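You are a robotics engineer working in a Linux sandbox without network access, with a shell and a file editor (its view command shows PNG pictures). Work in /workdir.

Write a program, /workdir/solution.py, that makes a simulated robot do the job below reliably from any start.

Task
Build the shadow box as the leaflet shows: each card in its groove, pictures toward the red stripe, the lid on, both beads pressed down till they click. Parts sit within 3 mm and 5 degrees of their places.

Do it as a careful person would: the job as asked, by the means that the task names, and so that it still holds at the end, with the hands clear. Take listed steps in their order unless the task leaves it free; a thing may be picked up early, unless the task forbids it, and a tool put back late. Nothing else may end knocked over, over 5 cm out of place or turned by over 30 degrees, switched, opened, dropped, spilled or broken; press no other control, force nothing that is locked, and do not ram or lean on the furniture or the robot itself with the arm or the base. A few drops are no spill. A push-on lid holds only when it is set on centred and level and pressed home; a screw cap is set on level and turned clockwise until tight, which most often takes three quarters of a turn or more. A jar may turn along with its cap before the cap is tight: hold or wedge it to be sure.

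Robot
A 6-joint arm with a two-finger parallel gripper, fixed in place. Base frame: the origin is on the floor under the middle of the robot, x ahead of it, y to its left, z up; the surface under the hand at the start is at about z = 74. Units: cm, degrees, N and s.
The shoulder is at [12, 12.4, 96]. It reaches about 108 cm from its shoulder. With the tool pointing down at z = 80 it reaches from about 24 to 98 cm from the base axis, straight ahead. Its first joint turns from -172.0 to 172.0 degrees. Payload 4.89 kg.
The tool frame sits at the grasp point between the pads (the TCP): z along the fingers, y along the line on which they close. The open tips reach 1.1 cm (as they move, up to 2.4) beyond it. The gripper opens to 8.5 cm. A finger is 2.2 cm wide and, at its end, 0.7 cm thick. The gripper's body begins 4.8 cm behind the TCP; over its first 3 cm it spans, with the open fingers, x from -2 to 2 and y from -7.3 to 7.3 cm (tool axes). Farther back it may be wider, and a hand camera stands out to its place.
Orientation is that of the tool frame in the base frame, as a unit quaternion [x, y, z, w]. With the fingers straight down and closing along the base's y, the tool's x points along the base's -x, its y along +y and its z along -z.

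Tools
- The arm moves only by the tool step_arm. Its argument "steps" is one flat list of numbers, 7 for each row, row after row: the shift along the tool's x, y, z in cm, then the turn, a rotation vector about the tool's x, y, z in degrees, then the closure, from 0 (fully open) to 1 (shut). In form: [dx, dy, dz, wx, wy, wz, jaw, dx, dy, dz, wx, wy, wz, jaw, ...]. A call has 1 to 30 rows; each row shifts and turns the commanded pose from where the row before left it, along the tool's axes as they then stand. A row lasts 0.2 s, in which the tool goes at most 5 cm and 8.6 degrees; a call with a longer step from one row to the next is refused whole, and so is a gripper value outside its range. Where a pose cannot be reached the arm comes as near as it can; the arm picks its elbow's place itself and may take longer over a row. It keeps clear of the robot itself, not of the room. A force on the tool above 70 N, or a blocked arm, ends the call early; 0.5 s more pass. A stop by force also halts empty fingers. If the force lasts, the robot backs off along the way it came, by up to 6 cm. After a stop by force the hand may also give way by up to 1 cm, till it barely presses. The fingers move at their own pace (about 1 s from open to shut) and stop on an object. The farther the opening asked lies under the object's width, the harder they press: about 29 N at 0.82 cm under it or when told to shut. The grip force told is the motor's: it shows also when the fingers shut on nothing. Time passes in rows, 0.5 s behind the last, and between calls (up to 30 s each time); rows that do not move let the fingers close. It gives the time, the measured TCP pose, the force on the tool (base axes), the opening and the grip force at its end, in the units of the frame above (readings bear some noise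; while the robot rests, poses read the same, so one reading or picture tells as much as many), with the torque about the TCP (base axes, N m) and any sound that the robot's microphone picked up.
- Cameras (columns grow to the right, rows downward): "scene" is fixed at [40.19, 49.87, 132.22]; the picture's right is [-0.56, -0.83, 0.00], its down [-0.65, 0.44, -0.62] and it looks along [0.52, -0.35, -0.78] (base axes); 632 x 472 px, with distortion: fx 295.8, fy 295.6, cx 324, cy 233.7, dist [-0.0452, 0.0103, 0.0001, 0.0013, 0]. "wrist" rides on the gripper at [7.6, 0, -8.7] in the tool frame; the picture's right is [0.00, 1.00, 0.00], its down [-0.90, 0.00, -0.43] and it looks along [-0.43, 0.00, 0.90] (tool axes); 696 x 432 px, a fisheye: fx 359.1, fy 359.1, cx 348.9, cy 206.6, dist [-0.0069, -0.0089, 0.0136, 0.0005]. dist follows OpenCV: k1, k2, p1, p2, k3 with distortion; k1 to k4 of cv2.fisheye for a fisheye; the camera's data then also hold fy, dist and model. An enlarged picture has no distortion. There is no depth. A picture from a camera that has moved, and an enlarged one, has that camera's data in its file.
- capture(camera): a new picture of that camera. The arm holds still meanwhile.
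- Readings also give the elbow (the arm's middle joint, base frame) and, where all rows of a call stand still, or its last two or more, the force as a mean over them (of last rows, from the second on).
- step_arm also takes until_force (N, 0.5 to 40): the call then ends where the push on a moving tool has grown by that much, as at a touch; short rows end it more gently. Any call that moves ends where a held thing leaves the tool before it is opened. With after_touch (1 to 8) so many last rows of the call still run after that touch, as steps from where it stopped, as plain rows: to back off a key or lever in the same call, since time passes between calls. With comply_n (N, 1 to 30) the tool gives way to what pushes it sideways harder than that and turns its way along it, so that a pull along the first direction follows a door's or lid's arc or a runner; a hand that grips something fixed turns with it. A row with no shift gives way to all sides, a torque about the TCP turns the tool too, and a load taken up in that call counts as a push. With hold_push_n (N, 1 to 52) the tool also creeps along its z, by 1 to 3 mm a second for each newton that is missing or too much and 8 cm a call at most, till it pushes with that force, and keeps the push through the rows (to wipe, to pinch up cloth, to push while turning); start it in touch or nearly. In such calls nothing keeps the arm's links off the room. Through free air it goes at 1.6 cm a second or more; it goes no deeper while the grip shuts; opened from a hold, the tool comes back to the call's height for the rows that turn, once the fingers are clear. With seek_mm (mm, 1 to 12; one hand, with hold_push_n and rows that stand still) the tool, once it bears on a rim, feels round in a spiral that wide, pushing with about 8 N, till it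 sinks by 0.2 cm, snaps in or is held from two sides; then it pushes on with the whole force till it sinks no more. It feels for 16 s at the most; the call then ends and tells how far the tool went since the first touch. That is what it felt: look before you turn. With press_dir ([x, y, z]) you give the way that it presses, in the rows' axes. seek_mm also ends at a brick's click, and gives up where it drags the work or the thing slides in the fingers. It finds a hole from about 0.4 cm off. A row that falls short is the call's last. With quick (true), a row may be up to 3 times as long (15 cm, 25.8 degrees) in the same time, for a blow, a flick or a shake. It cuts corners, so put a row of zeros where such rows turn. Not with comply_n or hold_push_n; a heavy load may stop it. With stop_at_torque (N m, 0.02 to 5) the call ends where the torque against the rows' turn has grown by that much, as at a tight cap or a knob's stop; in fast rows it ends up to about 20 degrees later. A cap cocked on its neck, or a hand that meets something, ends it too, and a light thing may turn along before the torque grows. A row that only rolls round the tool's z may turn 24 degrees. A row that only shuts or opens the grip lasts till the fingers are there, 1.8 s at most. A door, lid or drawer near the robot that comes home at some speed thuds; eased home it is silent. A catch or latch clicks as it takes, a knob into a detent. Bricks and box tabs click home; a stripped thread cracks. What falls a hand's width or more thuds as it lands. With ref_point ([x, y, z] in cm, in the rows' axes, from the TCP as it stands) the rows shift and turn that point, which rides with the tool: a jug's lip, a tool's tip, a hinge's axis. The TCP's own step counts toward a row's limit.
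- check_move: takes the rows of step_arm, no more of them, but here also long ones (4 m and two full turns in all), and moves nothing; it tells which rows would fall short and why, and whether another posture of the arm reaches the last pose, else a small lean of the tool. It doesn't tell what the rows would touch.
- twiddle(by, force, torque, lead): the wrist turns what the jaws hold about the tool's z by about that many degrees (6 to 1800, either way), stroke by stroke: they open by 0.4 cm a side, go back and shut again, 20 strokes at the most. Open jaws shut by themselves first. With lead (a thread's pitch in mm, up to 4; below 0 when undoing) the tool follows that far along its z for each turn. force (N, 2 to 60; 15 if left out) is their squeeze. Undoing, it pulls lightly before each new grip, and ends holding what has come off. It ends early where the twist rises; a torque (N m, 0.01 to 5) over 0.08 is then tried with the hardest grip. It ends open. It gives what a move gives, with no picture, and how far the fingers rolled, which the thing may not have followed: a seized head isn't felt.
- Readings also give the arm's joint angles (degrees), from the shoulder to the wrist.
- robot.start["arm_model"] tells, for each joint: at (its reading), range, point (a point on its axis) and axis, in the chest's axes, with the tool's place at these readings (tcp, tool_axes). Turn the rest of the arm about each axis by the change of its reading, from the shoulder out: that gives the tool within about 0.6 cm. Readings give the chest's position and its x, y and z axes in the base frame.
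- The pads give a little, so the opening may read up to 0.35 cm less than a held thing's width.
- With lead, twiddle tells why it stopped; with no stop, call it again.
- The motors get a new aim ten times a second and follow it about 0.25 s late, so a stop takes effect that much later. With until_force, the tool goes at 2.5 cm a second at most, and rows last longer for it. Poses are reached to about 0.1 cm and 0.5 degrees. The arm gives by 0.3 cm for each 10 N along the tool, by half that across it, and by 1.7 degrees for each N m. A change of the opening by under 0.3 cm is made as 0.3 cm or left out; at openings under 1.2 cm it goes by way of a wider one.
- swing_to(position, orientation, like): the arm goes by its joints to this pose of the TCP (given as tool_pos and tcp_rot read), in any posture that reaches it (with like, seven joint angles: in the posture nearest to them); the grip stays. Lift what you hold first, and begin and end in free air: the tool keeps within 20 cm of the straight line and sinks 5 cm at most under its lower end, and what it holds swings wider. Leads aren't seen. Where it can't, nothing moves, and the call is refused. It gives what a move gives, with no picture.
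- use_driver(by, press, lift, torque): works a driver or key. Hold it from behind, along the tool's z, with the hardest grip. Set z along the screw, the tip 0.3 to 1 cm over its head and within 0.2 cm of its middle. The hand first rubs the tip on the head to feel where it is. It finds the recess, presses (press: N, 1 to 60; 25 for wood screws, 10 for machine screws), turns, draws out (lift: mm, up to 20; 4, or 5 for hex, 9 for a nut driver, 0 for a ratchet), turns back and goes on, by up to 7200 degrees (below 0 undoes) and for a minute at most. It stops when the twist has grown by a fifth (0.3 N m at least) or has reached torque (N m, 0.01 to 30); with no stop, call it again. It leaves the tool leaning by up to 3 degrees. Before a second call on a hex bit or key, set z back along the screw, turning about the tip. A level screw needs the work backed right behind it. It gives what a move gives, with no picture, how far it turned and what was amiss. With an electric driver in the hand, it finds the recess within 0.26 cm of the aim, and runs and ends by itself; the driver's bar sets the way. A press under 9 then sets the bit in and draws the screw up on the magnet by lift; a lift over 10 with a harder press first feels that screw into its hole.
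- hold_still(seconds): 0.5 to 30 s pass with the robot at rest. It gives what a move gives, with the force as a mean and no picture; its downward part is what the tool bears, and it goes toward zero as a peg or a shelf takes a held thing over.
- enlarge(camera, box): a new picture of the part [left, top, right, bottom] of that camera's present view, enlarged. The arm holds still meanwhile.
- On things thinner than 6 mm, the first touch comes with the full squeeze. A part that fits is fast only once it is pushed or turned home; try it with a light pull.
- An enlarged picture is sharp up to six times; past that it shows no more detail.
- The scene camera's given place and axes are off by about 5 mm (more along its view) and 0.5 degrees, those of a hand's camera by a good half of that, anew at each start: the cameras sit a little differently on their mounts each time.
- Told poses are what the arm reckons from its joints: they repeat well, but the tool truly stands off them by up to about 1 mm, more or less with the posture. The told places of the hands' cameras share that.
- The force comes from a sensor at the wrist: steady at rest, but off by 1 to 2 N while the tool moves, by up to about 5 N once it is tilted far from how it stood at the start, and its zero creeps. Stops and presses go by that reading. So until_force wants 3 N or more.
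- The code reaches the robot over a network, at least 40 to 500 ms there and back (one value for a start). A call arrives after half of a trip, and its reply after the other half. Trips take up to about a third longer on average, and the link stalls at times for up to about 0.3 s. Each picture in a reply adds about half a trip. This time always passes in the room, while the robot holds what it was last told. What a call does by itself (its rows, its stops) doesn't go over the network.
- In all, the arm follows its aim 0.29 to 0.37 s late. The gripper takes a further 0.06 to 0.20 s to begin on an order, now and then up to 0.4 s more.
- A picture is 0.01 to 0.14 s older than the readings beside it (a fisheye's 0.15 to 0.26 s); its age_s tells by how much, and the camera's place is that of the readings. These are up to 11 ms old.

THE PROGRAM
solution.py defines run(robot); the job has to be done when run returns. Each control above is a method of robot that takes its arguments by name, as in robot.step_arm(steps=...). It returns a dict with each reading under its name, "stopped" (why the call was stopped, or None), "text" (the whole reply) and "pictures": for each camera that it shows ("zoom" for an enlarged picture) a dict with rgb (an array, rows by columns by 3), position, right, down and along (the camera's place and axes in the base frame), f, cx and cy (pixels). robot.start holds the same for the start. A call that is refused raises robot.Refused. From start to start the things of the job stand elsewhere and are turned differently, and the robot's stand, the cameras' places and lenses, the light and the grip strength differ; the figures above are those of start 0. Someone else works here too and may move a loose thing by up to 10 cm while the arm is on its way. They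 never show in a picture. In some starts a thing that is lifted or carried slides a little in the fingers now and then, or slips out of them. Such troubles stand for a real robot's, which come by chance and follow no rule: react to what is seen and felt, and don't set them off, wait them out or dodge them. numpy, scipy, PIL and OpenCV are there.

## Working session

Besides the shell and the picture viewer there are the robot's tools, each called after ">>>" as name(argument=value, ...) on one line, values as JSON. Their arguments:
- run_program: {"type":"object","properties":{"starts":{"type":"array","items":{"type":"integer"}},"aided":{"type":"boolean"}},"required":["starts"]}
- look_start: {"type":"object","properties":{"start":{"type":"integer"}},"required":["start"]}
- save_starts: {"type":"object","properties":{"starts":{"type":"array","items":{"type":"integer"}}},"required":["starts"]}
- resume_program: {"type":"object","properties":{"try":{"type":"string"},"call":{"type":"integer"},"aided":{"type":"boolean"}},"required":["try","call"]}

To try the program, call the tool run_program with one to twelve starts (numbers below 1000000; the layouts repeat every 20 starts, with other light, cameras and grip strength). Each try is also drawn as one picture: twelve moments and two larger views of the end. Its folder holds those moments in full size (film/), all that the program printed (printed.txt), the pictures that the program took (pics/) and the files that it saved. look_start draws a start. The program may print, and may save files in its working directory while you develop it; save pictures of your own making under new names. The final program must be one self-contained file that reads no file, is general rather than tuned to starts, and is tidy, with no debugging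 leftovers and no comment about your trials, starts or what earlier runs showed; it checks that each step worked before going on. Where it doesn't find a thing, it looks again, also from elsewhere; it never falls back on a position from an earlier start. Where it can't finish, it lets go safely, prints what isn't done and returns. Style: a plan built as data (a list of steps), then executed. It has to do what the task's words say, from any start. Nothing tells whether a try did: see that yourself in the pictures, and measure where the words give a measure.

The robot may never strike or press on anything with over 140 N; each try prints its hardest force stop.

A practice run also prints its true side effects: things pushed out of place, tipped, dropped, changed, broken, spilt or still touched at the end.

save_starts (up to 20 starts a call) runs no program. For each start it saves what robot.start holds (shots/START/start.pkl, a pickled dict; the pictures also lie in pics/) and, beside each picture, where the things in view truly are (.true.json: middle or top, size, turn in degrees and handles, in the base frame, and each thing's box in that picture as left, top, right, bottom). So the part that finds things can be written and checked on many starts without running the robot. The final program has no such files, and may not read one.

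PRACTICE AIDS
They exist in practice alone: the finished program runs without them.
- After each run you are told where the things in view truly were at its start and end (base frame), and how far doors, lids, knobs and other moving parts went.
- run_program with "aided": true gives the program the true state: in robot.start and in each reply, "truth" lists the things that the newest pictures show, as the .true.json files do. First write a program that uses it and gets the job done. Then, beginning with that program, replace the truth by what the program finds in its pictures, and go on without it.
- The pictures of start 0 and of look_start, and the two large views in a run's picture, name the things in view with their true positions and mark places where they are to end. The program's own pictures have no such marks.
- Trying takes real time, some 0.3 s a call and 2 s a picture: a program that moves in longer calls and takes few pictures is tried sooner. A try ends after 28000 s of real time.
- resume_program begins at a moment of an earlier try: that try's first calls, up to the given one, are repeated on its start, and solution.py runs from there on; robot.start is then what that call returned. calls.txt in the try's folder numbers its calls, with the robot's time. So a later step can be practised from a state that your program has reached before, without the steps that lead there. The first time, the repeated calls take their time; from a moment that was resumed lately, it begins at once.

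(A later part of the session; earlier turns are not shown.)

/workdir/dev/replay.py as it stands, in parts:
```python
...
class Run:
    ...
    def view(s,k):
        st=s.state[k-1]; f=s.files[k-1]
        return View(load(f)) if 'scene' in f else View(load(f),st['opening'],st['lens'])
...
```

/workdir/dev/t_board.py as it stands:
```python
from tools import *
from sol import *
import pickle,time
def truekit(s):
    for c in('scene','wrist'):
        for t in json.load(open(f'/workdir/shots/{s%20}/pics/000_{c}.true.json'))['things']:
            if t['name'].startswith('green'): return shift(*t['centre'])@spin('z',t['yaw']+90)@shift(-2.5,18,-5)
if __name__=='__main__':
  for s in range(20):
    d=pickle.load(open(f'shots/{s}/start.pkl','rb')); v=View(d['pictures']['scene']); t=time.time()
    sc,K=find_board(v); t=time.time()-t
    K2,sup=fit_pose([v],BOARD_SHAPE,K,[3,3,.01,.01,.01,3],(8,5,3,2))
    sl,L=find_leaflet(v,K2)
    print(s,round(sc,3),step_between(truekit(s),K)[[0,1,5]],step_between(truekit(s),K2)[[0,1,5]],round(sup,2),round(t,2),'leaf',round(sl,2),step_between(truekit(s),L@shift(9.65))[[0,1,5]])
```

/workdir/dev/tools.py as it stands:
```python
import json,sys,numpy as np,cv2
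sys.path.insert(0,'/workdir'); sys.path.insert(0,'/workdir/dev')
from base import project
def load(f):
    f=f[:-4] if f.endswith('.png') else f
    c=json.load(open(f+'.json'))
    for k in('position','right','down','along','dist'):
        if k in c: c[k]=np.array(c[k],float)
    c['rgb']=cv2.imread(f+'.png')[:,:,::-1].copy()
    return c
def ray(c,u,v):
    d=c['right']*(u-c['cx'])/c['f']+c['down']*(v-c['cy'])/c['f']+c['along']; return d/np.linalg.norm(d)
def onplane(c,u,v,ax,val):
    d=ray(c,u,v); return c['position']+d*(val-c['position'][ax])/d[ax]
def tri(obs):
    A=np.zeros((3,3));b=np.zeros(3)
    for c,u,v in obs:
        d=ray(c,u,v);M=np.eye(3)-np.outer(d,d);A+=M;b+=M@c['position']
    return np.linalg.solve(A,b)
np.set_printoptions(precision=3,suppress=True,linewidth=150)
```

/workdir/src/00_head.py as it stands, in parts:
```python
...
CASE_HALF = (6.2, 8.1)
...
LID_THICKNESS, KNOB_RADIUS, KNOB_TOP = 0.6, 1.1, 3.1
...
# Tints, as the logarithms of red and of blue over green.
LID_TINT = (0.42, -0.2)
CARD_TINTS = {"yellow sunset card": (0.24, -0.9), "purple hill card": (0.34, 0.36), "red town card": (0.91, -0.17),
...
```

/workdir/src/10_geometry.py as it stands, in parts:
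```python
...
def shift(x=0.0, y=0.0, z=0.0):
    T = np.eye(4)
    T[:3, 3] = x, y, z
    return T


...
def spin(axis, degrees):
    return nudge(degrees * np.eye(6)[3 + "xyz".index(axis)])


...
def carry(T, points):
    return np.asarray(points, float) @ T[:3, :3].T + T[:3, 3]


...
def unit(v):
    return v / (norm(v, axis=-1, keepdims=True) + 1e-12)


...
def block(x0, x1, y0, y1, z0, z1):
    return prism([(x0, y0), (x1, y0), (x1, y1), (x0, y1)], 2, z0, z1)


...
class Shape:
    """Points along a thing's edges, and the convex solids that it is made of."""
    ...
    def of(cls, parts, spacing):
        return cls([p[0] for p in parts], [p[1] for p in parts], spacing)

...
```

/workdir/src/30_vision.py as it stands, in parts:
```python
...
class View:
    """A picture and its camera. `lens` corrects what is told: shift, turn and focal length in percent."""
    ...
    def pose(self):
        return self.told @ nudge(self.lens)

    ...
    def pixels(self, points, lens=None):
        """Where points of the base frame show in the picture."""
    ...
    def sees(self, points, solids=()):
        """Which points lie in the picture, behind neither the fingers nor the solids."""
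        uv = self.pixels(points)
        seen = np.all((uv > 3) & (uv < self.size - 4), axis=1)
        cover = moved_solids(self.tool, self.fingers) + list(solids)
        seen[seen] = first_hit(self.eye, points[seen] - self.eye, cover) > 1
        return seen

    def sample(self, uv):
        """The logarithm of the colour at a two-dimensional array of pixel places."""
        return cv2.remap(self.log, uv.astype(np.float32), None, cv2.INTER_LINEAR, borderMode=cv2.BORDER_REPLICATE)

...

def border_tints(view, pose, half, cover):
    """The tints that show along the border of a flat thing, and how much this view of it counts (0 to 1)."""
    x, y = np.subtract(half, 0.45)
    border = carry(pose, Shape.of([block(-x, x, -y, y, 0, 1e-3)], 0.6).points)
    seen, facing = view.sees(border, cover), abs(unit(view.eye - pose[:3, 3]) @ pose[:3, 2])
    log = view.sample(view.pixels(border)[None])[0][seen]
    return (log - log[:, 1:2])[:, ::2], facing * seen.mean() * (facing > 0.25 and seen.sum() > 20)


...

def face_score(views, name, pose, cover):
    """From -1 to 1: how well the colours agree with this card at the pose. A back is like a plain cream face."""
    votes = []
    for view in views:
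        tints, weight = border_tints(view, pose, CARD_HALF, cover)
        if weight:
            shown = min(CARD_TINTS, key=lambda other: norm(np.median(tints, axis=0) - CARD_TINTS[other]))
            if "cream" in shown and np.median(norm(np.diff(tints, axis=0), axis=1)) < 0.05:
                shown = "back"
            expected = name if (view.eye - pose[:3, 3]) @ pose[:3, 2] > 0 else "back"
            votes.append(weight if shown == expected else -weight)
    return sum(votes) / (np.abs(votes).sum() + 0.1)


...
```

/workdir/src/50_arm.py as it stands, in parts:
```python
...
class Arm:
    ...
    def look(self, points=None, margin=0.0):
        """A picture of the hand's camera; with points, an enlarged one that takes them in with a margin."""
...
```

```bash
cd /workdir/dev && python - <<'E' 2>&1 | grep -v Warn
from replay import *
from t_board import truekit
for s in range(20):
    d=pickle.load(open(f'../shots/{s}/start.pkl','rb')); v=View(d['pictures']['wrist'],8.5); K=truekit(s)
    P=carry(K,[(x,y,0) for x in np.arange(-8,15,1.) for y in np.arange(-40,40,1.)]); seen=v.sees(P)
    T=carry(K,[(x,y,-1) for x in np.arange(-28,-12,1.) for y in np.arange(-40,40,1.)]); st=v.sees(T)
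    o=[]
    for Q,m in((P,seen),(T,st)):
        if m.sum()>20:
            l=v.sample(v.pixels(Q[m])[None])[0]; o+=[np.median((l-l[:,1:2])[:,::2],0),np.median(l[:,1]).round(2)]
    t=[t for t in json.load(open(f'../shots/{s}/pics/000_wrist.true.json'))['things'] if 'lid' in t['name']]
    if t:
        t=t[0]; pose=shift(*t['centre'])@spin('z',t['yaw']+90)@shift(z=-.95)
        tints,w=border_tints(v,pose,CASE_HALF,[]); o+=['lid',np.median(tints,0)]
    print(s,*o)
E
```

```text
  return _methods._mean(a, axis=axis, dtype=dtype,
  ret = um.true_divide(
0 [ 0.2 -0.3] 5.16 [ 0.   -0.15] 5.14 lid [ 0.33 -0.26]
1 [ 0.18 -0.28] 5.08 [-0.02 -0.14] 5.01 lid [ 0.31 -0.28]
2 [ 0.15 -0.26] 5.35 [-0.01 -0.12] 5.15 lid [ 0.27 -0.3 ]
3 [ 0.16 -0.27] 5.35 [-0.04 -0.12] 5.19 lid [ 0.29 -0.27]
4 [ 0.12 -0.24] 5.36 [-0.07 -0.11] 5.2 lid [ 0.08 -0.17]
5 [ 0.16 -0.31] 5.16 [-0.04 -0.15] 5.16 lid [ 0.29 -0.28]
6 [ 0.13 -0.25] 5.12 [-0.07 -0.1 ] 5.05 lid [ 0.26 -0.27]
7 [ 0.14 -0.23] 5.2 [-0.05 -0.08] 5.11 lid [ 0.15 -0.17]
8 [ 0.2  -0.29] 5.25 [ 0.01 -0.14] 5.18 lid [ 0.35 -0.28]
9 [ 0.17 -0.28] 5.11 [-0.03 -0.12] 5.07 lid [ 0.3  -0.29]
10 [ 0.15 -0.28] 5.17 [-0.05 -0.13] 5.03 lid [ 0.28 -0.28]
11 [ 0.18 -0.3 ] 5.2 [-0.02 -0.14] 4.93 lid [ 0.31 -0.29]
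12 [ 0.18 -0.29] 5.14 [-0.02 -0.13] 5.14 lid [ 0.32 -0.29]
13 [ 0.2  -0.33] 5.15 [ 0.   -0.16] 5.18 lid [ 0.33 -0.29]
14 [ 0.23 -0.33] 5.08 [ 0.03 -0.18] 5.11 lid [ 0.34 -0.27]
15 [ 0.18 -0.25] 5.29 [-0.02 -0.1 ] 5.09 lid [ 0.3  -0.26]
16 [ 0.21 -0.32] 5.22 [ 0.01 -0.16] 5.15 lid [ 0.01 -0.18]
17 [ 0.17 -0.28] 5.18 [-0.03 -0.12] 5.21 lid [nan nan]
18 [ 0.14 -0.26] 5.01 [-0.06 -0.11] 4.9 lid [ 0.24 -0.25]
19 [ 0.11 -0.25] 5.14 [-0.09 -0.09] 5.11 lid [ 0.21 -0.2 ]
```

```bash
cd /workdir && cat > dev/ed.py <<'E'
def sub(path, old, new, count=1):
    s=open(path).read(); assert old in s, (path, old[:70]); open(path,'w').write(s.replace(old,new) if count==0 else s.replace(old,new,count))
def between(path, a, b, new):
    s=open(path).read(); i=s.index(a); j=s.index(b,i) if b else len(s); open(path,'w').write(s[:i]+new+s[j:])
H,G,M,V,A,B,J=['/workdir/src/'+n for n in('00_head.py','10_geometry.py','20_models.py','30_vision.py','50_arm.py','55_bench.py','60_job.py')]
E
PYTHONPATH=dev python - <<'E'
from ed import *
between(V,'def border_tints','def face_score','''def border_colours(view, pose, half, cover):
    """The tints and shades along the border of a flat thing, and how much this view of it counts (0 to 1)."""
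    x, y = np.subtract(half, 0.45)
    border = carry(pose, Shape.of([block(-x, x, -y, y, 0, 1e-3)], 0.6).points)
    seen, facing = view.sees(border, cover), abs(unit(view.eye - pose[:3, 3]) @ pose[:3, 2])
    log = view.sample(view.pixels(border)[None])[0][seen]
    weight = facing * seen.mean() * (facing > 0.25 and seen.sum() > 20)
    return (log - log[:, 1:2])[:, ::2], log[:, 1] - np.median(view.log[::8, ::8, 1]), weight


def lid_score(views, pose, cover):
    """The share of a lid's border that is dark brown."""
    looks = [border_colours(view, pose @ shift(z=LID_THICKNESS), CASE_HALF, cover) for view in views]
    shares = [weight * np.mean((norm(tints - LID_TINT, axis=1) < 0.15) & (shades < -0.15))
              for tints, shades, weight in looks if weight]
    return sum(shares) / (sum(look[2] for look in looks) + 0.1)


''')
sub(V,'tints, weight = border_tints(','tints, _, weight = border_colours(')
sub(H,'LID_TINT = (0.42, -0.2)','LID_TINT = (0.3, -0.27)')
E
./build.sh dbg
cat > show.sh <<'E'
#!/bin/bash
# show.sh run from-pattern [n]
awk -v p="$2" '$0~p{f=1} f' /workdir/runs/$1/log.txt | grep -v "^ *\.pic" | sed 's/  */ /g; s/\[ /[/g; s/ \]/]/g; s/-0\. /0 /g; s/-0\.\]/0]/g; s/ 0\. / 0 /g' | cut -c1-${4:-170} | head -${3:-60}
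E
chmod +x show.sh
```

```text
(no output)
```

>>> run_program(starts=[1,4,13], aided=true)

```text
start 1: the program ran to its end; ended at 97 s after 41 calls; force stops 0; side effects: none; picture: runs/014_start1/film.png
truly, at the start (base frame, cm): yellow sunset card middle [71.5, 67.0, 80.1], turned -90.0 degrees; purple hill card middle [71.5, 20.0, 80.1], turned -90.0 degrees; red town card middle [62.5, 59.0, 80.1], turned -90.0 degrees; green tree card middle [62.5, 20.0, 80.1], turned -90.0 degrees; blue river card middle [53.5, 56.0, 80.1], turned -90.0 degrees; cream arch card middle [53.5, 20.0, 80.1], turned -90.0 degrees; slotted lid middle [63.1, 0.4, 76.6], turned 176.0 degrees; red end bead middle [71.1, 50.2, 76.1], turned 83.0 degrees; red end bead middle [48.9, 50.6, 75.0], turned -86.0 degrees; grooved case middle [60.0, 38.0, 81.8], turned -90.0 degrees; shadow box project board middle [63.0, 38.0, 75.7], turned -90.0 degrees
truly, at the end (base frame, cm): yellow sunset card middle [71.5, 67.0, 80.1], turned -90.0 degrees; purple hill card middle [71.5, 20.0, 80.1], turned -90.0 degrees; red town card middle [62.5, 59.0, 80.1], turned -90.0 degrees; green tree card middle [62.5, 20.0, 80.1], turned -90.0 degrees; blue river card middle [53.5, 56.0, 80.1], turned -90.0 degrees; cream arch card middle [53.5, 20.0, 80.1], turned -90.0 degrees; slotted lid middle [63.1, 0.4, 76.6], turned 176.0 degrees; red end bead middle [71.1, 50.2, 76.1], turned 83.0 degrees; red end bead middle [48.9, 50.6, 75.0], turned -86.0 degrees; grooved case middle [60.0, 38.0, 81.8], turned -90.0 degrees
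EXC

start 4: the program ran to its end; ended at 99 s after 41 calls; force stops 0; side effects: none; picture: runs/014_start4/film.png
truly, at the start (base frame, cm): yellow sunset card middle [76.5, 37.0, 80.1], turned -90.0 degrees; purple hill card middle [76.5, -10.0, 80.1], turned -90.0 degrees; red town card middle [67.5, 29.0, 80.1], turned -90.0 degrees; green tree card middle [67.5, -10.0, 80.1], turned -90.0 degrees; blue river card middle [58.5, 26.0, 80.1], turned -90.0 degrees; cream arch card middle [58.5, -10.0, 80.1], turned -90.0 degrees; slotted lid middle [75.1, -34.7, 76.6], turned 12.0 degrees; red end bead middle [73.1, 37.3, 76.1], turned 114.0 degrees; red end bead middle [82.9, 40.3, 75.0], turned -53.0 degrees
truly, at the end (base frame, cm): yellow sunset card middle [76.5, 37.0, 80.1], turned -90.0 degrees; purple hill card middle [76.5, -10.0, 80.1], turned -90.0 degrees; red town card middle [67.5, 29.0, 80.1], turned -90.0 degrees; green tree card middle [67.5, -10.0, 80.1], turned -90.0 degrees; blue river card middle [58.5, 26.0, 80.1], turned -90.0 degrees; cream arch card middle [58.5, -10.0, 80.1], turned -90.0 degrees; slotted lid middle [75.1, -34.7, 76.6], turned 12.0 degrees; red end bead middle [73.1, 37.3, 76.1], turned 114.0 degrees; red end bead middle [82.9, 40.3, 75.0], turned -53.0 degrees; grooved case middle [65.0, 8.0, 81.8], turned -90.0 degrees; shadow box leaflet middle [96.4, 0.3, 87.3], turned -93.0 degrees
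EXC

start 13: the program ran to its end; ended at 100 s after 41 calls; force stops 0; side effects: none; picture: runs/014_start13/film.png
truly, at the start (base frame, cm): yellow sunset card middle [87.3, -20.9, 80.1], turned -135.0 degrees; purple hill card middle [54.1, -54.1, 80.1], turned -135.0 degrees; red town card middle [75.3, -20.2, 80.1], turned -135.0 degrees; green tree card middle [47.7, -47.7, 80.1], turned -135.0 degrees; blue river card middle [66.8, -15.9, 80.1], turned -135.0 degrees; cream arch card middle [41.4, -41.4, 80.1], turned -135.0 degrees; slotted lid middle [33.2, -64.5, 76.6], turned 115.0 degrees; red end bead middle [69.2, -17.3, 76.1], turned -71.0 degrees; red end bead middle [51.4, -18.6, 75.0], turned -126.0 degrees; grooved case middle [58.7, -33.2, 81.8], turned -135.0 degrees; shadow box project board middle [60.8, -35.4, 75.7], turned -135.0 degrees
truly, at the end (base frame, cm): yellow sunset card middle [87.3, -20.9, 80.1], turned -135.0 degrees; purple hill card middle [54.1, -54.1, 80.1], turned -135.0 degrees; red town card middle [75.3, -20.2, 80.1], turned -135.0 degrees; green tree card middle [47.7, -47.7, 80.1], turned -135.0 degrees; blue river card middle [66.8, -15.9, 80.1], turned -135.0 degrees; cream arch card middle [41.4, -41.4, 80.1], turned -135.0 degrees; slotted lid middle [33.2, -64.5, 76.6], turned 115.0 degrees; red end bead middle [69.2, -17.3, 76.1], turned -71.0 degrees; red end bead middle [51.4, -18.6, 75.0], turned -126.0 degrees; grooved case middle [58.7, -33.2, 81.8], turned -135.0 degrees
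EXC
```

```bash
cd /workdir && ./show.sh 014_start1 survey 70 | grep -v "^ File\|^ *[~^]*$" | tail -42
```

```text
>survey [call 0 t=0.0]
 ~find_board (<[61.49 38.21 75.05] r[0. 0 -0.1]>, 0.90)
 ~find_board (<[-1.73 -0.86 0.] r[0. 0 0.]>, 0.74)
 ~fit_pose BARE_BOARD (<[-1.63 -0.51 -0.4] r[0 0 0.1]>, 0.87) d [-1.63 -0.51 -0.4 0 0 0.05]
 ~fit_pose BARE_BOARD (<[-1.63 -0.51 -0.4] r[0 0 0.]>, 0.87) d [0.1 0.34 -0.4 0 0 0.02]
 ~find_leaflet (<[32.44 3.09 -1.04] r[0. 0 2.8]>, 0.55)
 ~fit_pose CASE (<[-0.04 0.02 0] r[0 0 -0.4]>, 0.55) d [-0.04 0.02 0 0 0 -0.37]
 =truth shadow box l [27.94 6.93 12.65] -87.00 0
 ~calibrate ([0.12 0.14 -0.17 0.03 -0.14 0.18 -0.15], <[0.06 0.29 0.33] r[0 0 -0.2]>, 0.67) 6s
 ~fit_pose BOARD_WITH_STANDS (<[-0.03 -0.03 0] r[0 0 -0.2]>, 0.74) d [-0.03 -0.03 0 0 0 -0.15]
 ~search_pose CARD (<[11.54 29.24 4.93] r[0 -90.3 -0.1]>, 0.79) d [-0.07 0.24 -0.04 -0.07 -0.31 -0.07] 7s
 ~search_pose CARD (<[2.52 21.26 4.98] r[-0.1 -90.4 0.]>, 0.73) d [-0.02 0.26 -0.02 -0.07 -0.41 0.09] 3s
 ~search_pose CARD (<[-6.5 18.23 4.99] r[-0.1 -90.1 0.1]>, 0.68) d [-0.01 0.23 0 0.01 -0.12 0.08] 4s
 ~find_plate LID (None, 0.00) 45s
 <spot_lid False None 45s
 ~search_pose CARD (<[11.69 -17.69 4.89] r[-0.2 -90.1 0]>, 0.81) d [-0.11 0.31 -0.19 -0.11 -0.12 0.08] 4s
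 ~search_pose CARD (<[2.65 -17.69 4.97] r[-0.1 -90. 0]>, 0.73) d [-0.03 0.31 -0.15 -0.05 0.05 0.04] 2s
 ~search_pose CARD (<[-6.4 -17.69 5.06] r[0 -89.5 -0.1]>, 0.75) d [0.06 0.31 -0.1 -0.07 0.5 -0.06] 2s
Traceback (most recent call last):
ValueError: matmul: Input operand 0 does not have enough dimensions (has 0, gufunc core with signature (n?,k),(k,m?)->(n?,m?) requires 1)
```

```bash
cd /workdir && wc -l src/*.py && ls dev runs
```

```text
   81 src/00_head.py
  150 src/10_geometry.py
  120 src/20_models.py
  411 src/30_vision.py
  161 src/50_arm.py
  258 src/55_bench.py
  326 src/60_job.py
 1507 total
dev:
base.py
dbg.py
e1.py
e2.py
e3.py
e4.py
e5.py
ed.py
exp1.py
fit2.pkl
fit2.py
fitcase.py
geofit.py
nocards.py
replay.py
sol.py
t_bead.py
t_bead2.py
t_blk.py
t_board.py
t_cal.py
t_held.py
t_leaf.py
t_lid.py
t_prof.py
t_rect.py
t_side.py
tools.py

runs:
002_start1
003_start0
004_start0
005_start1
005_start10
005_start13
005_start16
005_start17
005_start19
005_start2
005_start3
005_start4
005_start5
005_start7
005_start8
006_start0
006_start11
006_start4
006_start9
007_start0
007_start9
008_start1
008_start2
008_start3
008_start4
008_start5
008_start6
008_start7
008_start8
009_start0
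010_start12
011_start0
012_start0
012_start12
013_start0
013_start12
014_start1
014_start13
014_start4
```

```bash
cd /workdir && cat src/00_head.py src/10_geometry.py src/20_models.py
```

```text
"""Builds the shadow box: six cards into their grooves, the lid on, both beads pressed home.

Lengths are in cm, angles in degrees, poses are 4 x 4 matrices. The kit's frame has its origin on the
board under the middle of the case, x away from the red stripe, y to the left and z up. A card's frame
has its origin in the card's middle, x toward its top edge and z out of its picture.
"""
from collections import namedtuple
from copy import copy
from functools import cached_property, lru_cache
from itertools import permutations, product

import cv2
import numpy as np
from numpy.linalg import inv, norm
from scipy.optimize import least_squares
from scipy.spatial.transform import Rotation

# The leaflet's steps. Grooves count from the back; pegs are left (1) and right (-1).
PLAN = [
    ("insert_card", "yellow sunset card", 0),
    ("insert_card", "purple hill card", 1),
    ("insert_card", "red town card", 2),
    ("insert_card", "green tree card", 3),
    ("insert_card", "blue river card", 4),
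    ("insert_card", "cream arch card", 5),
    ("put_lid_on", "lid"),
    ("press_bead_on", "first bead", 1),
    ("press_bead_on", "second bead", -1),
]
ATTEMPTS = 8

# ---------------------------------------------------------------- the kit's and the hand's measures

TABLE_Z = 74.0
BOARD_THICKNESS = 1.05
BOARD = (-9.5, 15.5, -42.0, 42.0)
WORK_LIMIT_BACK, WORK_LIMIT_RIGHT = 43.0, -64.0
CASE_HALF = (6.2, 8.1)
CASE_FLOOR, CASE_TOP = 1.6, 11.8
GROOVE_PITCH = 1.9
PEG_Y, PEG_TOP = 7.3, 13.4
STANDS = [(11.5, 29.0), (11.5, -18.0), (2.5, 21.0), (2.5, -18.0), (-6.5, 18.0), (-6.5, -18.0)]
STAND_HEIGHT = 1.55
CARD_HALF, CARD_THICKNESS = (5.0, 6.4), 0.2
LID_THICKNESS, KNOB_RADIUS, KNOB_TOP = 0.6, 1.1, 3.1
LEAFLET_HALF, LEAFLET_DEPTH, LEAFLET_HEIGHT = 21.0, 19.3, 26.5
BEAD_RADIUS = 1.0
BEAD_PROFILE = [(-1.0, 0.8), (-0.71, 0.985), (0.19, 0.995), (0.75, 0.81), (1.02, 0.4), (1.05, 0.02)]

# Tints, as the logarithms of red and of blue over green.
LID_TINT = (0.3, -0.27)
CARD_TINTS = {"yellow sunset card": (0.24, -0.9), "purple hill card": (0.34, 0.36), "red town card": (0.91, -0.17),
              "green tree card": (-0.3, -0.59), "blue river card": (-0.34, 0.32), "cream arch card": (0.16, -0.22)}

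# What tells the cards apart: the lines of their windows or prints, as (to the left, above the foot).
WINDOW = [(5.45, 5.4), (5.45, 8.8), (-5.45, 8.8), (-5.45, 5.4)]
CARD_LINES = {
    "yellow sunset card": [[(2.0, 7.7), (1.7, 8.45), (-0.3, 8.45), (-0.6, 7.85), (2.0, 7.7)],
                           [(4.4, 6.95), (4.1, 7.6), (2.1, 7.7), (1.75, 7.0), (4.4, 6.95)],
                           [(5.0, 2.85), (-5.0, 3.1)], [(5.0, 2.1), (-5.0, 2.35)]],
    "purple hill card": [WINDOW, [(5.45, 4.7), (2.75, 6.6), (1.3, 5.4), (0, 4.8), (-1.45, 5.5), (-2.75, 5.0),
                                  (-4.1, 5.8), (-5.45, 5.25)]],
    "red town card": [WINDOW] + [[(5.45 - 1.36 * i, z), (4.77 - 1.36 * i, z + 0.6), (4.09 - 1.36 * i, z)]
                                 for i, z in enumerate((3.65, 4.15, 3.35, 4.65, 3.55, 3.95, 3.15, 3.8))],
    "green tree card": [WINDOW, [(5.0, 2.35), (4.07, 6.0), (3.15, 2.4), (-3.15, 2.4), (-4.07, 5.2), (-5.0, 2.35)]],
    "blue river card": [WINDOW, [(5.2, 1.5), (1.3, 1.5)], [(0.95, 2.1), (0, 3.8), (-0.95, 2.1)],
                        [(-1.3, 1.5), (-5.2, 1.5)]],
    "cream arch card": [[(5.45 * np.cos(a), 6.2 + 2.6 * np.sin(a)) for a in np.linspace(0, np.pi, 13)],
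                        [(5.2, 0.8), (-5.2, 0.8)]],
}

SHOULDER_OFFSET = 12.7
FULL_OPENING = 8.5
TIP = 2.4
CAMERA_PLACE, CAMERA_PITCH = (7.62, 0.0, -8.68), 25.44


class Trouble(Exception):
    """A step didn't work; it may be tried again."""


# ---------------------------------------------------------------- poses and shapes

def shift(x=0.0, y=0.0, z=0.0):
    T = np.eye(4)
    T[:3, 3] = x, y, z
    return T


def nudge(v):
    """The pose of a shift v[:3] and a rotation vector v[3:6] in degrees."""
    T = shift(*v[:3])
    T[:3, :3] = cv2.Rodrigues(np.radians(np.asarray(v[3:6], float)))[0]
    return T


def nudges(vs):
    poses = np.tile(np.eye(4), (len(vs), 1, 1))
    poses[:, :3, 3], poses[:, :3, :3] = vs[:, :3], Rotation.from_rotvec(vs[:, 3:], degrees=True).as_matrix()
    return poses


def spin(axis, degrees):
    return nudge(degrees * np.eye(6)[3 + "xyz".index(axis)])


def step_between(A, B):
    """The six numbers v with A @ nudge(v) == B."""
    D = inv(A) @ B
    return np.r_[D[:3, 3], Rotation.from_matrix(D[:3, :3]).as_rotvec(degrees=True)]


def carry(T, points):
    return np.asarray(points, float) @ T[:3, :3].T + T[:3, 3]


def carry_all(poses, points):
    return points @ poses[:, :3, :3].transpose(0, 2, 1) + poses[:, None, :3, 3]


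def unit(v):
    return v / (norm(v, axis=-1, keepdims=True) + 1e-12)


def framed(axes, position):
    """The pose with these three axes, made exactly square."""
    u, _, vt = np.linalg.svd(np.transpose(axes))
    T = shift(*position)
    T[:3, :3] = u @ vt
    return T


def pointing_down(heading, lean=0.0):
    """Fingers down and the camera's side toward `heading`; the hand leans to that side by `lean`."""
    return spin("z", heading) @ spin("x", 180) @ spin("y", -lean)


def heading_of(T):
    return np.degrees(np.arctan2(T[1, 0], T[0, 0]))


def tilt_of(T):
    return np.degrees(np.arccos(np.clip(T[2, 2], -1, 1)))


def near(A, B, distance, angle):
    v = step_between(A, B)
    return norm(v[:3]) < distance and norm(v[3:]) < angle


def prism(outline, axis, low, high):
    """Edges and bounding planes (normal, offset) of a convex outline drawn out along an axis."""
    n = len(outline)
    corners = np.zeros((2, n, 3))
    corners[:, :, [i for i in range(3) if i != axis]] = outline
    corners[:, :, axis] = [[min(low, high)], [max(low, high)]]
    following = np.roll(corners, -1, axis=1)
    edges = np.concatenate([np.stack(corners, 1), np.stack([corners, following], 2).reshape(-1, 2, 3)])
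    along = np.eye(3)[axis]
    normals = unit(np.cross(along, following[0] - corners[0]))
    normals *= np.sign(normals[0] @ (corners[0, 0] - corners[0].mean(0)))
    normals = np.vstack([normals, along, -along])
    return edges, np.c_[normals, (corners.reshape(-1, 3) @ normals.T).max(0)]


def block(x0, x1, y0, y1, z0, z1):
    return prism([(x0, y0), (x1, y0), (x1, y1), (x0, y1)], 2, z0, z1)


def ring(x, y, z, radius, n=16):
    a = np.linspace(0, 2 * np.pi, n + 1)
    points = np.c_[np.cos(a), np.sin(a), 0 * a] * radius / np.cos(np.pi / n) + (x, y, z)
    return np.stack([points[:-1], points[1:]], 1)


def moved_solids(T, solids):
    return [np.c_[s[:, :3] @ T[:3, :3].T, s[:, 3] + s[:, :3] @ T[:3, :3].T @ T[:3, 3]] for s in solids]


def distance_to(solids, points):
    """A lower bound of each point's distance from the nearest solid; below zero inside."""
    return np.min([(points @ s[:, :3].T - s[:, 3]).max(-1) for s in solids], axis=0)


def first_hit(eye, rays, solids):
    """How many times its length each ray from the eye runs till it enters a solid."""
    nearest = np.full(len(rays), np.inf)
    for s in solids:
        rate = rays @ s[:, :3].T
        rate[np.abs(rate) < 1e-9] = 1e-9
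        t = (s[:, 3] - 0.012 - s[:, :3] @ eye) / rate
        enters, leaves = np.where(rate < 0, t, 0).max(1), np.where(rate > 0, t, np.inf).min(1)
        nearest = np.where(enters < leaves, np.minimum(nearest, enters), nearest)
    return nearest


class Shape:
    """Points along a thing's edges, and the convex solids that it is made of."""

    def __init__(self, edges, solids, spacing):
        points, tangents = [], []
        for a, b in np.concatenate(edges):
            n = max(1, int(norm(b - a) / spacing))
            points.append(a + np.outer((np.arange(n) + 0.5) / n, b - a))
            tangents.append(np.tile(unit(b - a), (n, 1)))
        self.points, self.tangents, self.solids = np.vstack(points), np.vstack(tangents), solids

    @classmethod
    def of(cls, parts, spacing):
        return cls([p[0] for p in parts], [p[1] for p in parts], spacing)

    def joined(self, other, pose):
        both = copy(self)
        both.points = np.vstack([self.points, carry(pose, other.points)])
        both.tangents = np.vstack([self.tangents, other.tangents @ pose[:3, :3].T])
        both.solids = self.solids + moved_solids(pose, other.solids)
        return both

    def outline(self, view, pose):
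        return self


class RoundShape(Shape):
    """A convex thing without edges: what a view shows of it is its outline."""

    def outline(self, view, pose):
        uv = view.pixels(carry(pose, self.points)).astype(np.float32)
        hull = self.points[cv2.convexHull(uv, returnPoints=False)[:, 0]]
        return Shape([np.stack([hull, np.roll(hull, -1, axis=0)], 1)], [], 0.1)


def case_shape():
    (wide, long), floor, top = CASE_HALF, CASE_FLOOR, CASE_TOP
    parts = [block(-wide, wide, -long, long, 0, floor)]
    for side in (1, -1):
        wall = [(6.48, floor), (long, floor), (long, top - 0.24), (long - 0.15, top), (6.63, top), (6.48, top - 0.24)]
        parts.append(prism([(side * y, z) for y, z in wall], 0, -wide, wide))
        for i in range(-3, 4):
            a, b = np.clip(i * GROOVE_PITCH + np.array([-0.8, 0.8]), -6.15, 6.15)
            rib = [(a, floor), (b, floor), (b, top - 0.38), (b - 0.25, top), (a + 0.25, top), (a, top - 0.38)]
            parts.append(prism(rib, 1, side * 5.88, side * 6.48))
    return Shape.of(parts, 0.35)


def board_shape():
    """The board with the jaws of its stands."""
    jaws = [block(x + a * 0.125, x + a * 0.93, y + b * 5.2, y + b * 6.4, 0, STAND_HEIGHT)
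            for (x, y), a, b in product(STANDS, (1, -1), (1, -1))]
    return Shape.of([block(*BOARD, -BOARD_THICKNESS, 0)] + jaws, 0.6)


def card_block():
    high, wide = CARD_HALF
    return block(-high, high, -wide, wide, -CARD_THICKNESS / 2, CARD_THICKNESS / 2)


def card_lines(lines):
    edges = [[(up - CARD_HALF[0], left, face * CARD_THICKNESS / 2) for left, up in pair]
             for line in lines for pair in zip(line, line[1:]) for face in (1, -1)]
    return Shape([np.array(edges)], [card_block()[1]], 0.25)


def lid_shape():
    """Its origin is the middle of the underside."""
    (wide, long), top = CASE_HALF, LID_THICKNESS
    edges = [block(-wide, wide, -long, long, 0, top)[0]]
    solids = [block(-wide, wide, -1.3, 1.3, 0, top)[1],
              prism(ring(0, 0, 0, KNOB_RADIUS, 8)[:, 0, :2], 2, 0, KNOB_TOP)[1]]
    for side in (1, -1):
        edges += [block(-5, 5, side * 1.3, side * 5.6, 0, top)[0], ring(0, side * PEG_Y, top, 0.405)]
        solids += [block(side * 5, side * wide, -long, long, 0, top)[1],
                   block(-wide, wide, side * 5.6, side * long, 0, top)[1]]
    return Shape(edges, solids, 0.25)


def bead_shape():
    """Its origin is its middle; the hole is at the bottom."""
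    octagon = ring(0, 0, 0, BEAD_RADIUS - 0.05, 8)[:, 0, :2]
    return RoundShape([ring(0, 0, z, radius, 32) for z, radius in BEAD_PROFILE], [prism(octagon, 2, -1, 1)[1]], 1)


def leaflet_shape():
    """Its origin is the middle of the printed face's lower edge."""
    side = [(0, 0), (LEAFLET_DEPTH, 0), (LEAFLET_DEPTH / 2, LEAFLET_HEIGHT)]
    return Shape.of([prism(side, 1, -LEAFLET_HALF, LEAFLET_HALF)], 0.7)


def ground_solids():
    return [block(-200, 200, -200, 200, -50, -BOARD_THICKNESS)[1], block(*BOARD, -2, 0)[1]]


def fitting_solids():
    """The stands in the rough, and the bounds of the place of work."""
    parts = [block(WORK_LIMIT_BACK, 200, -200, 200, 0, 200), block(-20, 200, -200, WORK_LIMIT_RIGHT, 0, 200)]
    for (x, y), s in product(STANDS, (1, -1)):
        parts.append(block(x - 0.93, x + 0.93, y + s * 5.2, y + s * 6.4, 0, STAND_HEIGHT))
    return [solid for _, solid in parts]


def rough_case_shape():
    wide, long = CASE_HALF
    parts = [block(-wide, wide, -long, long, 0, CASE_FLOOR)]
    for s in (1, -1):
        parts += [block(-wide, wide, s * 5.88, s * long, 0, CASE_TOP),
                  block(-0.35, 0.35, s * PEG_Y - 0.35, s * PEG_Y + 0.35, 0, PEG_TOP)]
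    return Shape.of(parts, 1)


def tip_reach(opening):
    return TIP - 1.3 * (opening / FULL_OPENING) ** 3


def finger_solids(opening):
    """What the fingers hide from the hand's camera, in the tool's frame."""
    half, tip = opening / 2, tip_reach(opening)
    solids = [block(-4, 2.4, -4, 4, -9, -4.3)[1]]
    for side in (1, -1):
        solids += [block(-1.2, 1.2, side * (half - 0.1), side * (half + 1.5), tip - 4.2, tip + 0.1)[1],
                   block(-2.1, 2.1, side * (half - 1.2), side * (half + 3.4), -8, tip - 3.7)[1]]
    return solids


@lru_cache
def hand_balls(opening):
    """Balls (x, y, z, radius) that fill the hand, in the tool's frame."""
    half, tip, share = opening / 2, tip_reach(opening), opening / FULL_OPENING
    knuckles = np.linspace((half + 1.3, tip - 3.6), (half + 2.55, tip - 5.05), 3).tolist()
    knuckles += np.linspace(knuckles[-1], (5.55 + 0.7 * share, -6.35 - 2.4 * share), 4).tolist()
    finger = [*product((-1.1, 1.1), (half, half + 0.6), [tip], [0]),
              *product(np.linspace(-0.8, 0.8, 4), [half + 0.3], tip - np.arange(0.3, 3.7, 0.5), [0.3]),
              *product((-0.6, 0.6), [half + 0.9], tip - np.arange(1.4, 3.7, 0.7), [0.5]),
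              *[(x, y, z, 0.9) for x in (-1, 1) for y, z in knuckles]]
    body = [*product((-0.7, 0.7), np.linspace(-3.6, 3.6, 5), (-6.1, -8), [1.4]),
            *product([0], [0], np.arange(-9.5, -27, -2), [4.4]),
            *product((5, 6.8, 8.6, 10.4), (-1.2, 1.2), (-8.4, -10.4, -12.4), [1.5]),
            *product([-4.5], (-1, 1), (-8, -10.5), [1.8])]
    return np.vstack([finger, np.array(finger) * (1, -1, 1, 1), body])


CASE, LID, BEAD, LEAFLET = case_shape(), lid_shape(), bead_shape(), leaflet_shape()
CARD, ROUGH_CASE = Shape.of([card_block()], 0.25), rough_case_shape()
CLOSED_CASE = CASE.joined(LID, shift(z=CASE_TOP))
CARD_MARKS = {name: card_lines(lines) for name, lines in CARD_LINES.items()}
BARE_BOARD, BOARD_WITH_STANDS = Shape.of([block(*BOARD, -BOARD_THICKNESS, 0)], 0.8), board_shape()
GROUND, FITTINGS = ground_solids(), fitting_solids()
MOUNT = shift(*CAMERA_PLACE) @ spin("y", -CAMERA_PITCH) @ spin("z", 90)
UPRIGHT = shift(z=CARD_HALF[0]) @ spin("y", -90)
BEAD_RESTS = [np.eye(4), spin("y", 180)] + [spin("z", a) @ spin("y", b) for a in range(0, 360, 30) for b in (90, 148)]
FLIPS = [np.eye(4), spin("x", 180), spin("y", 180), spin("z", 180)]
```

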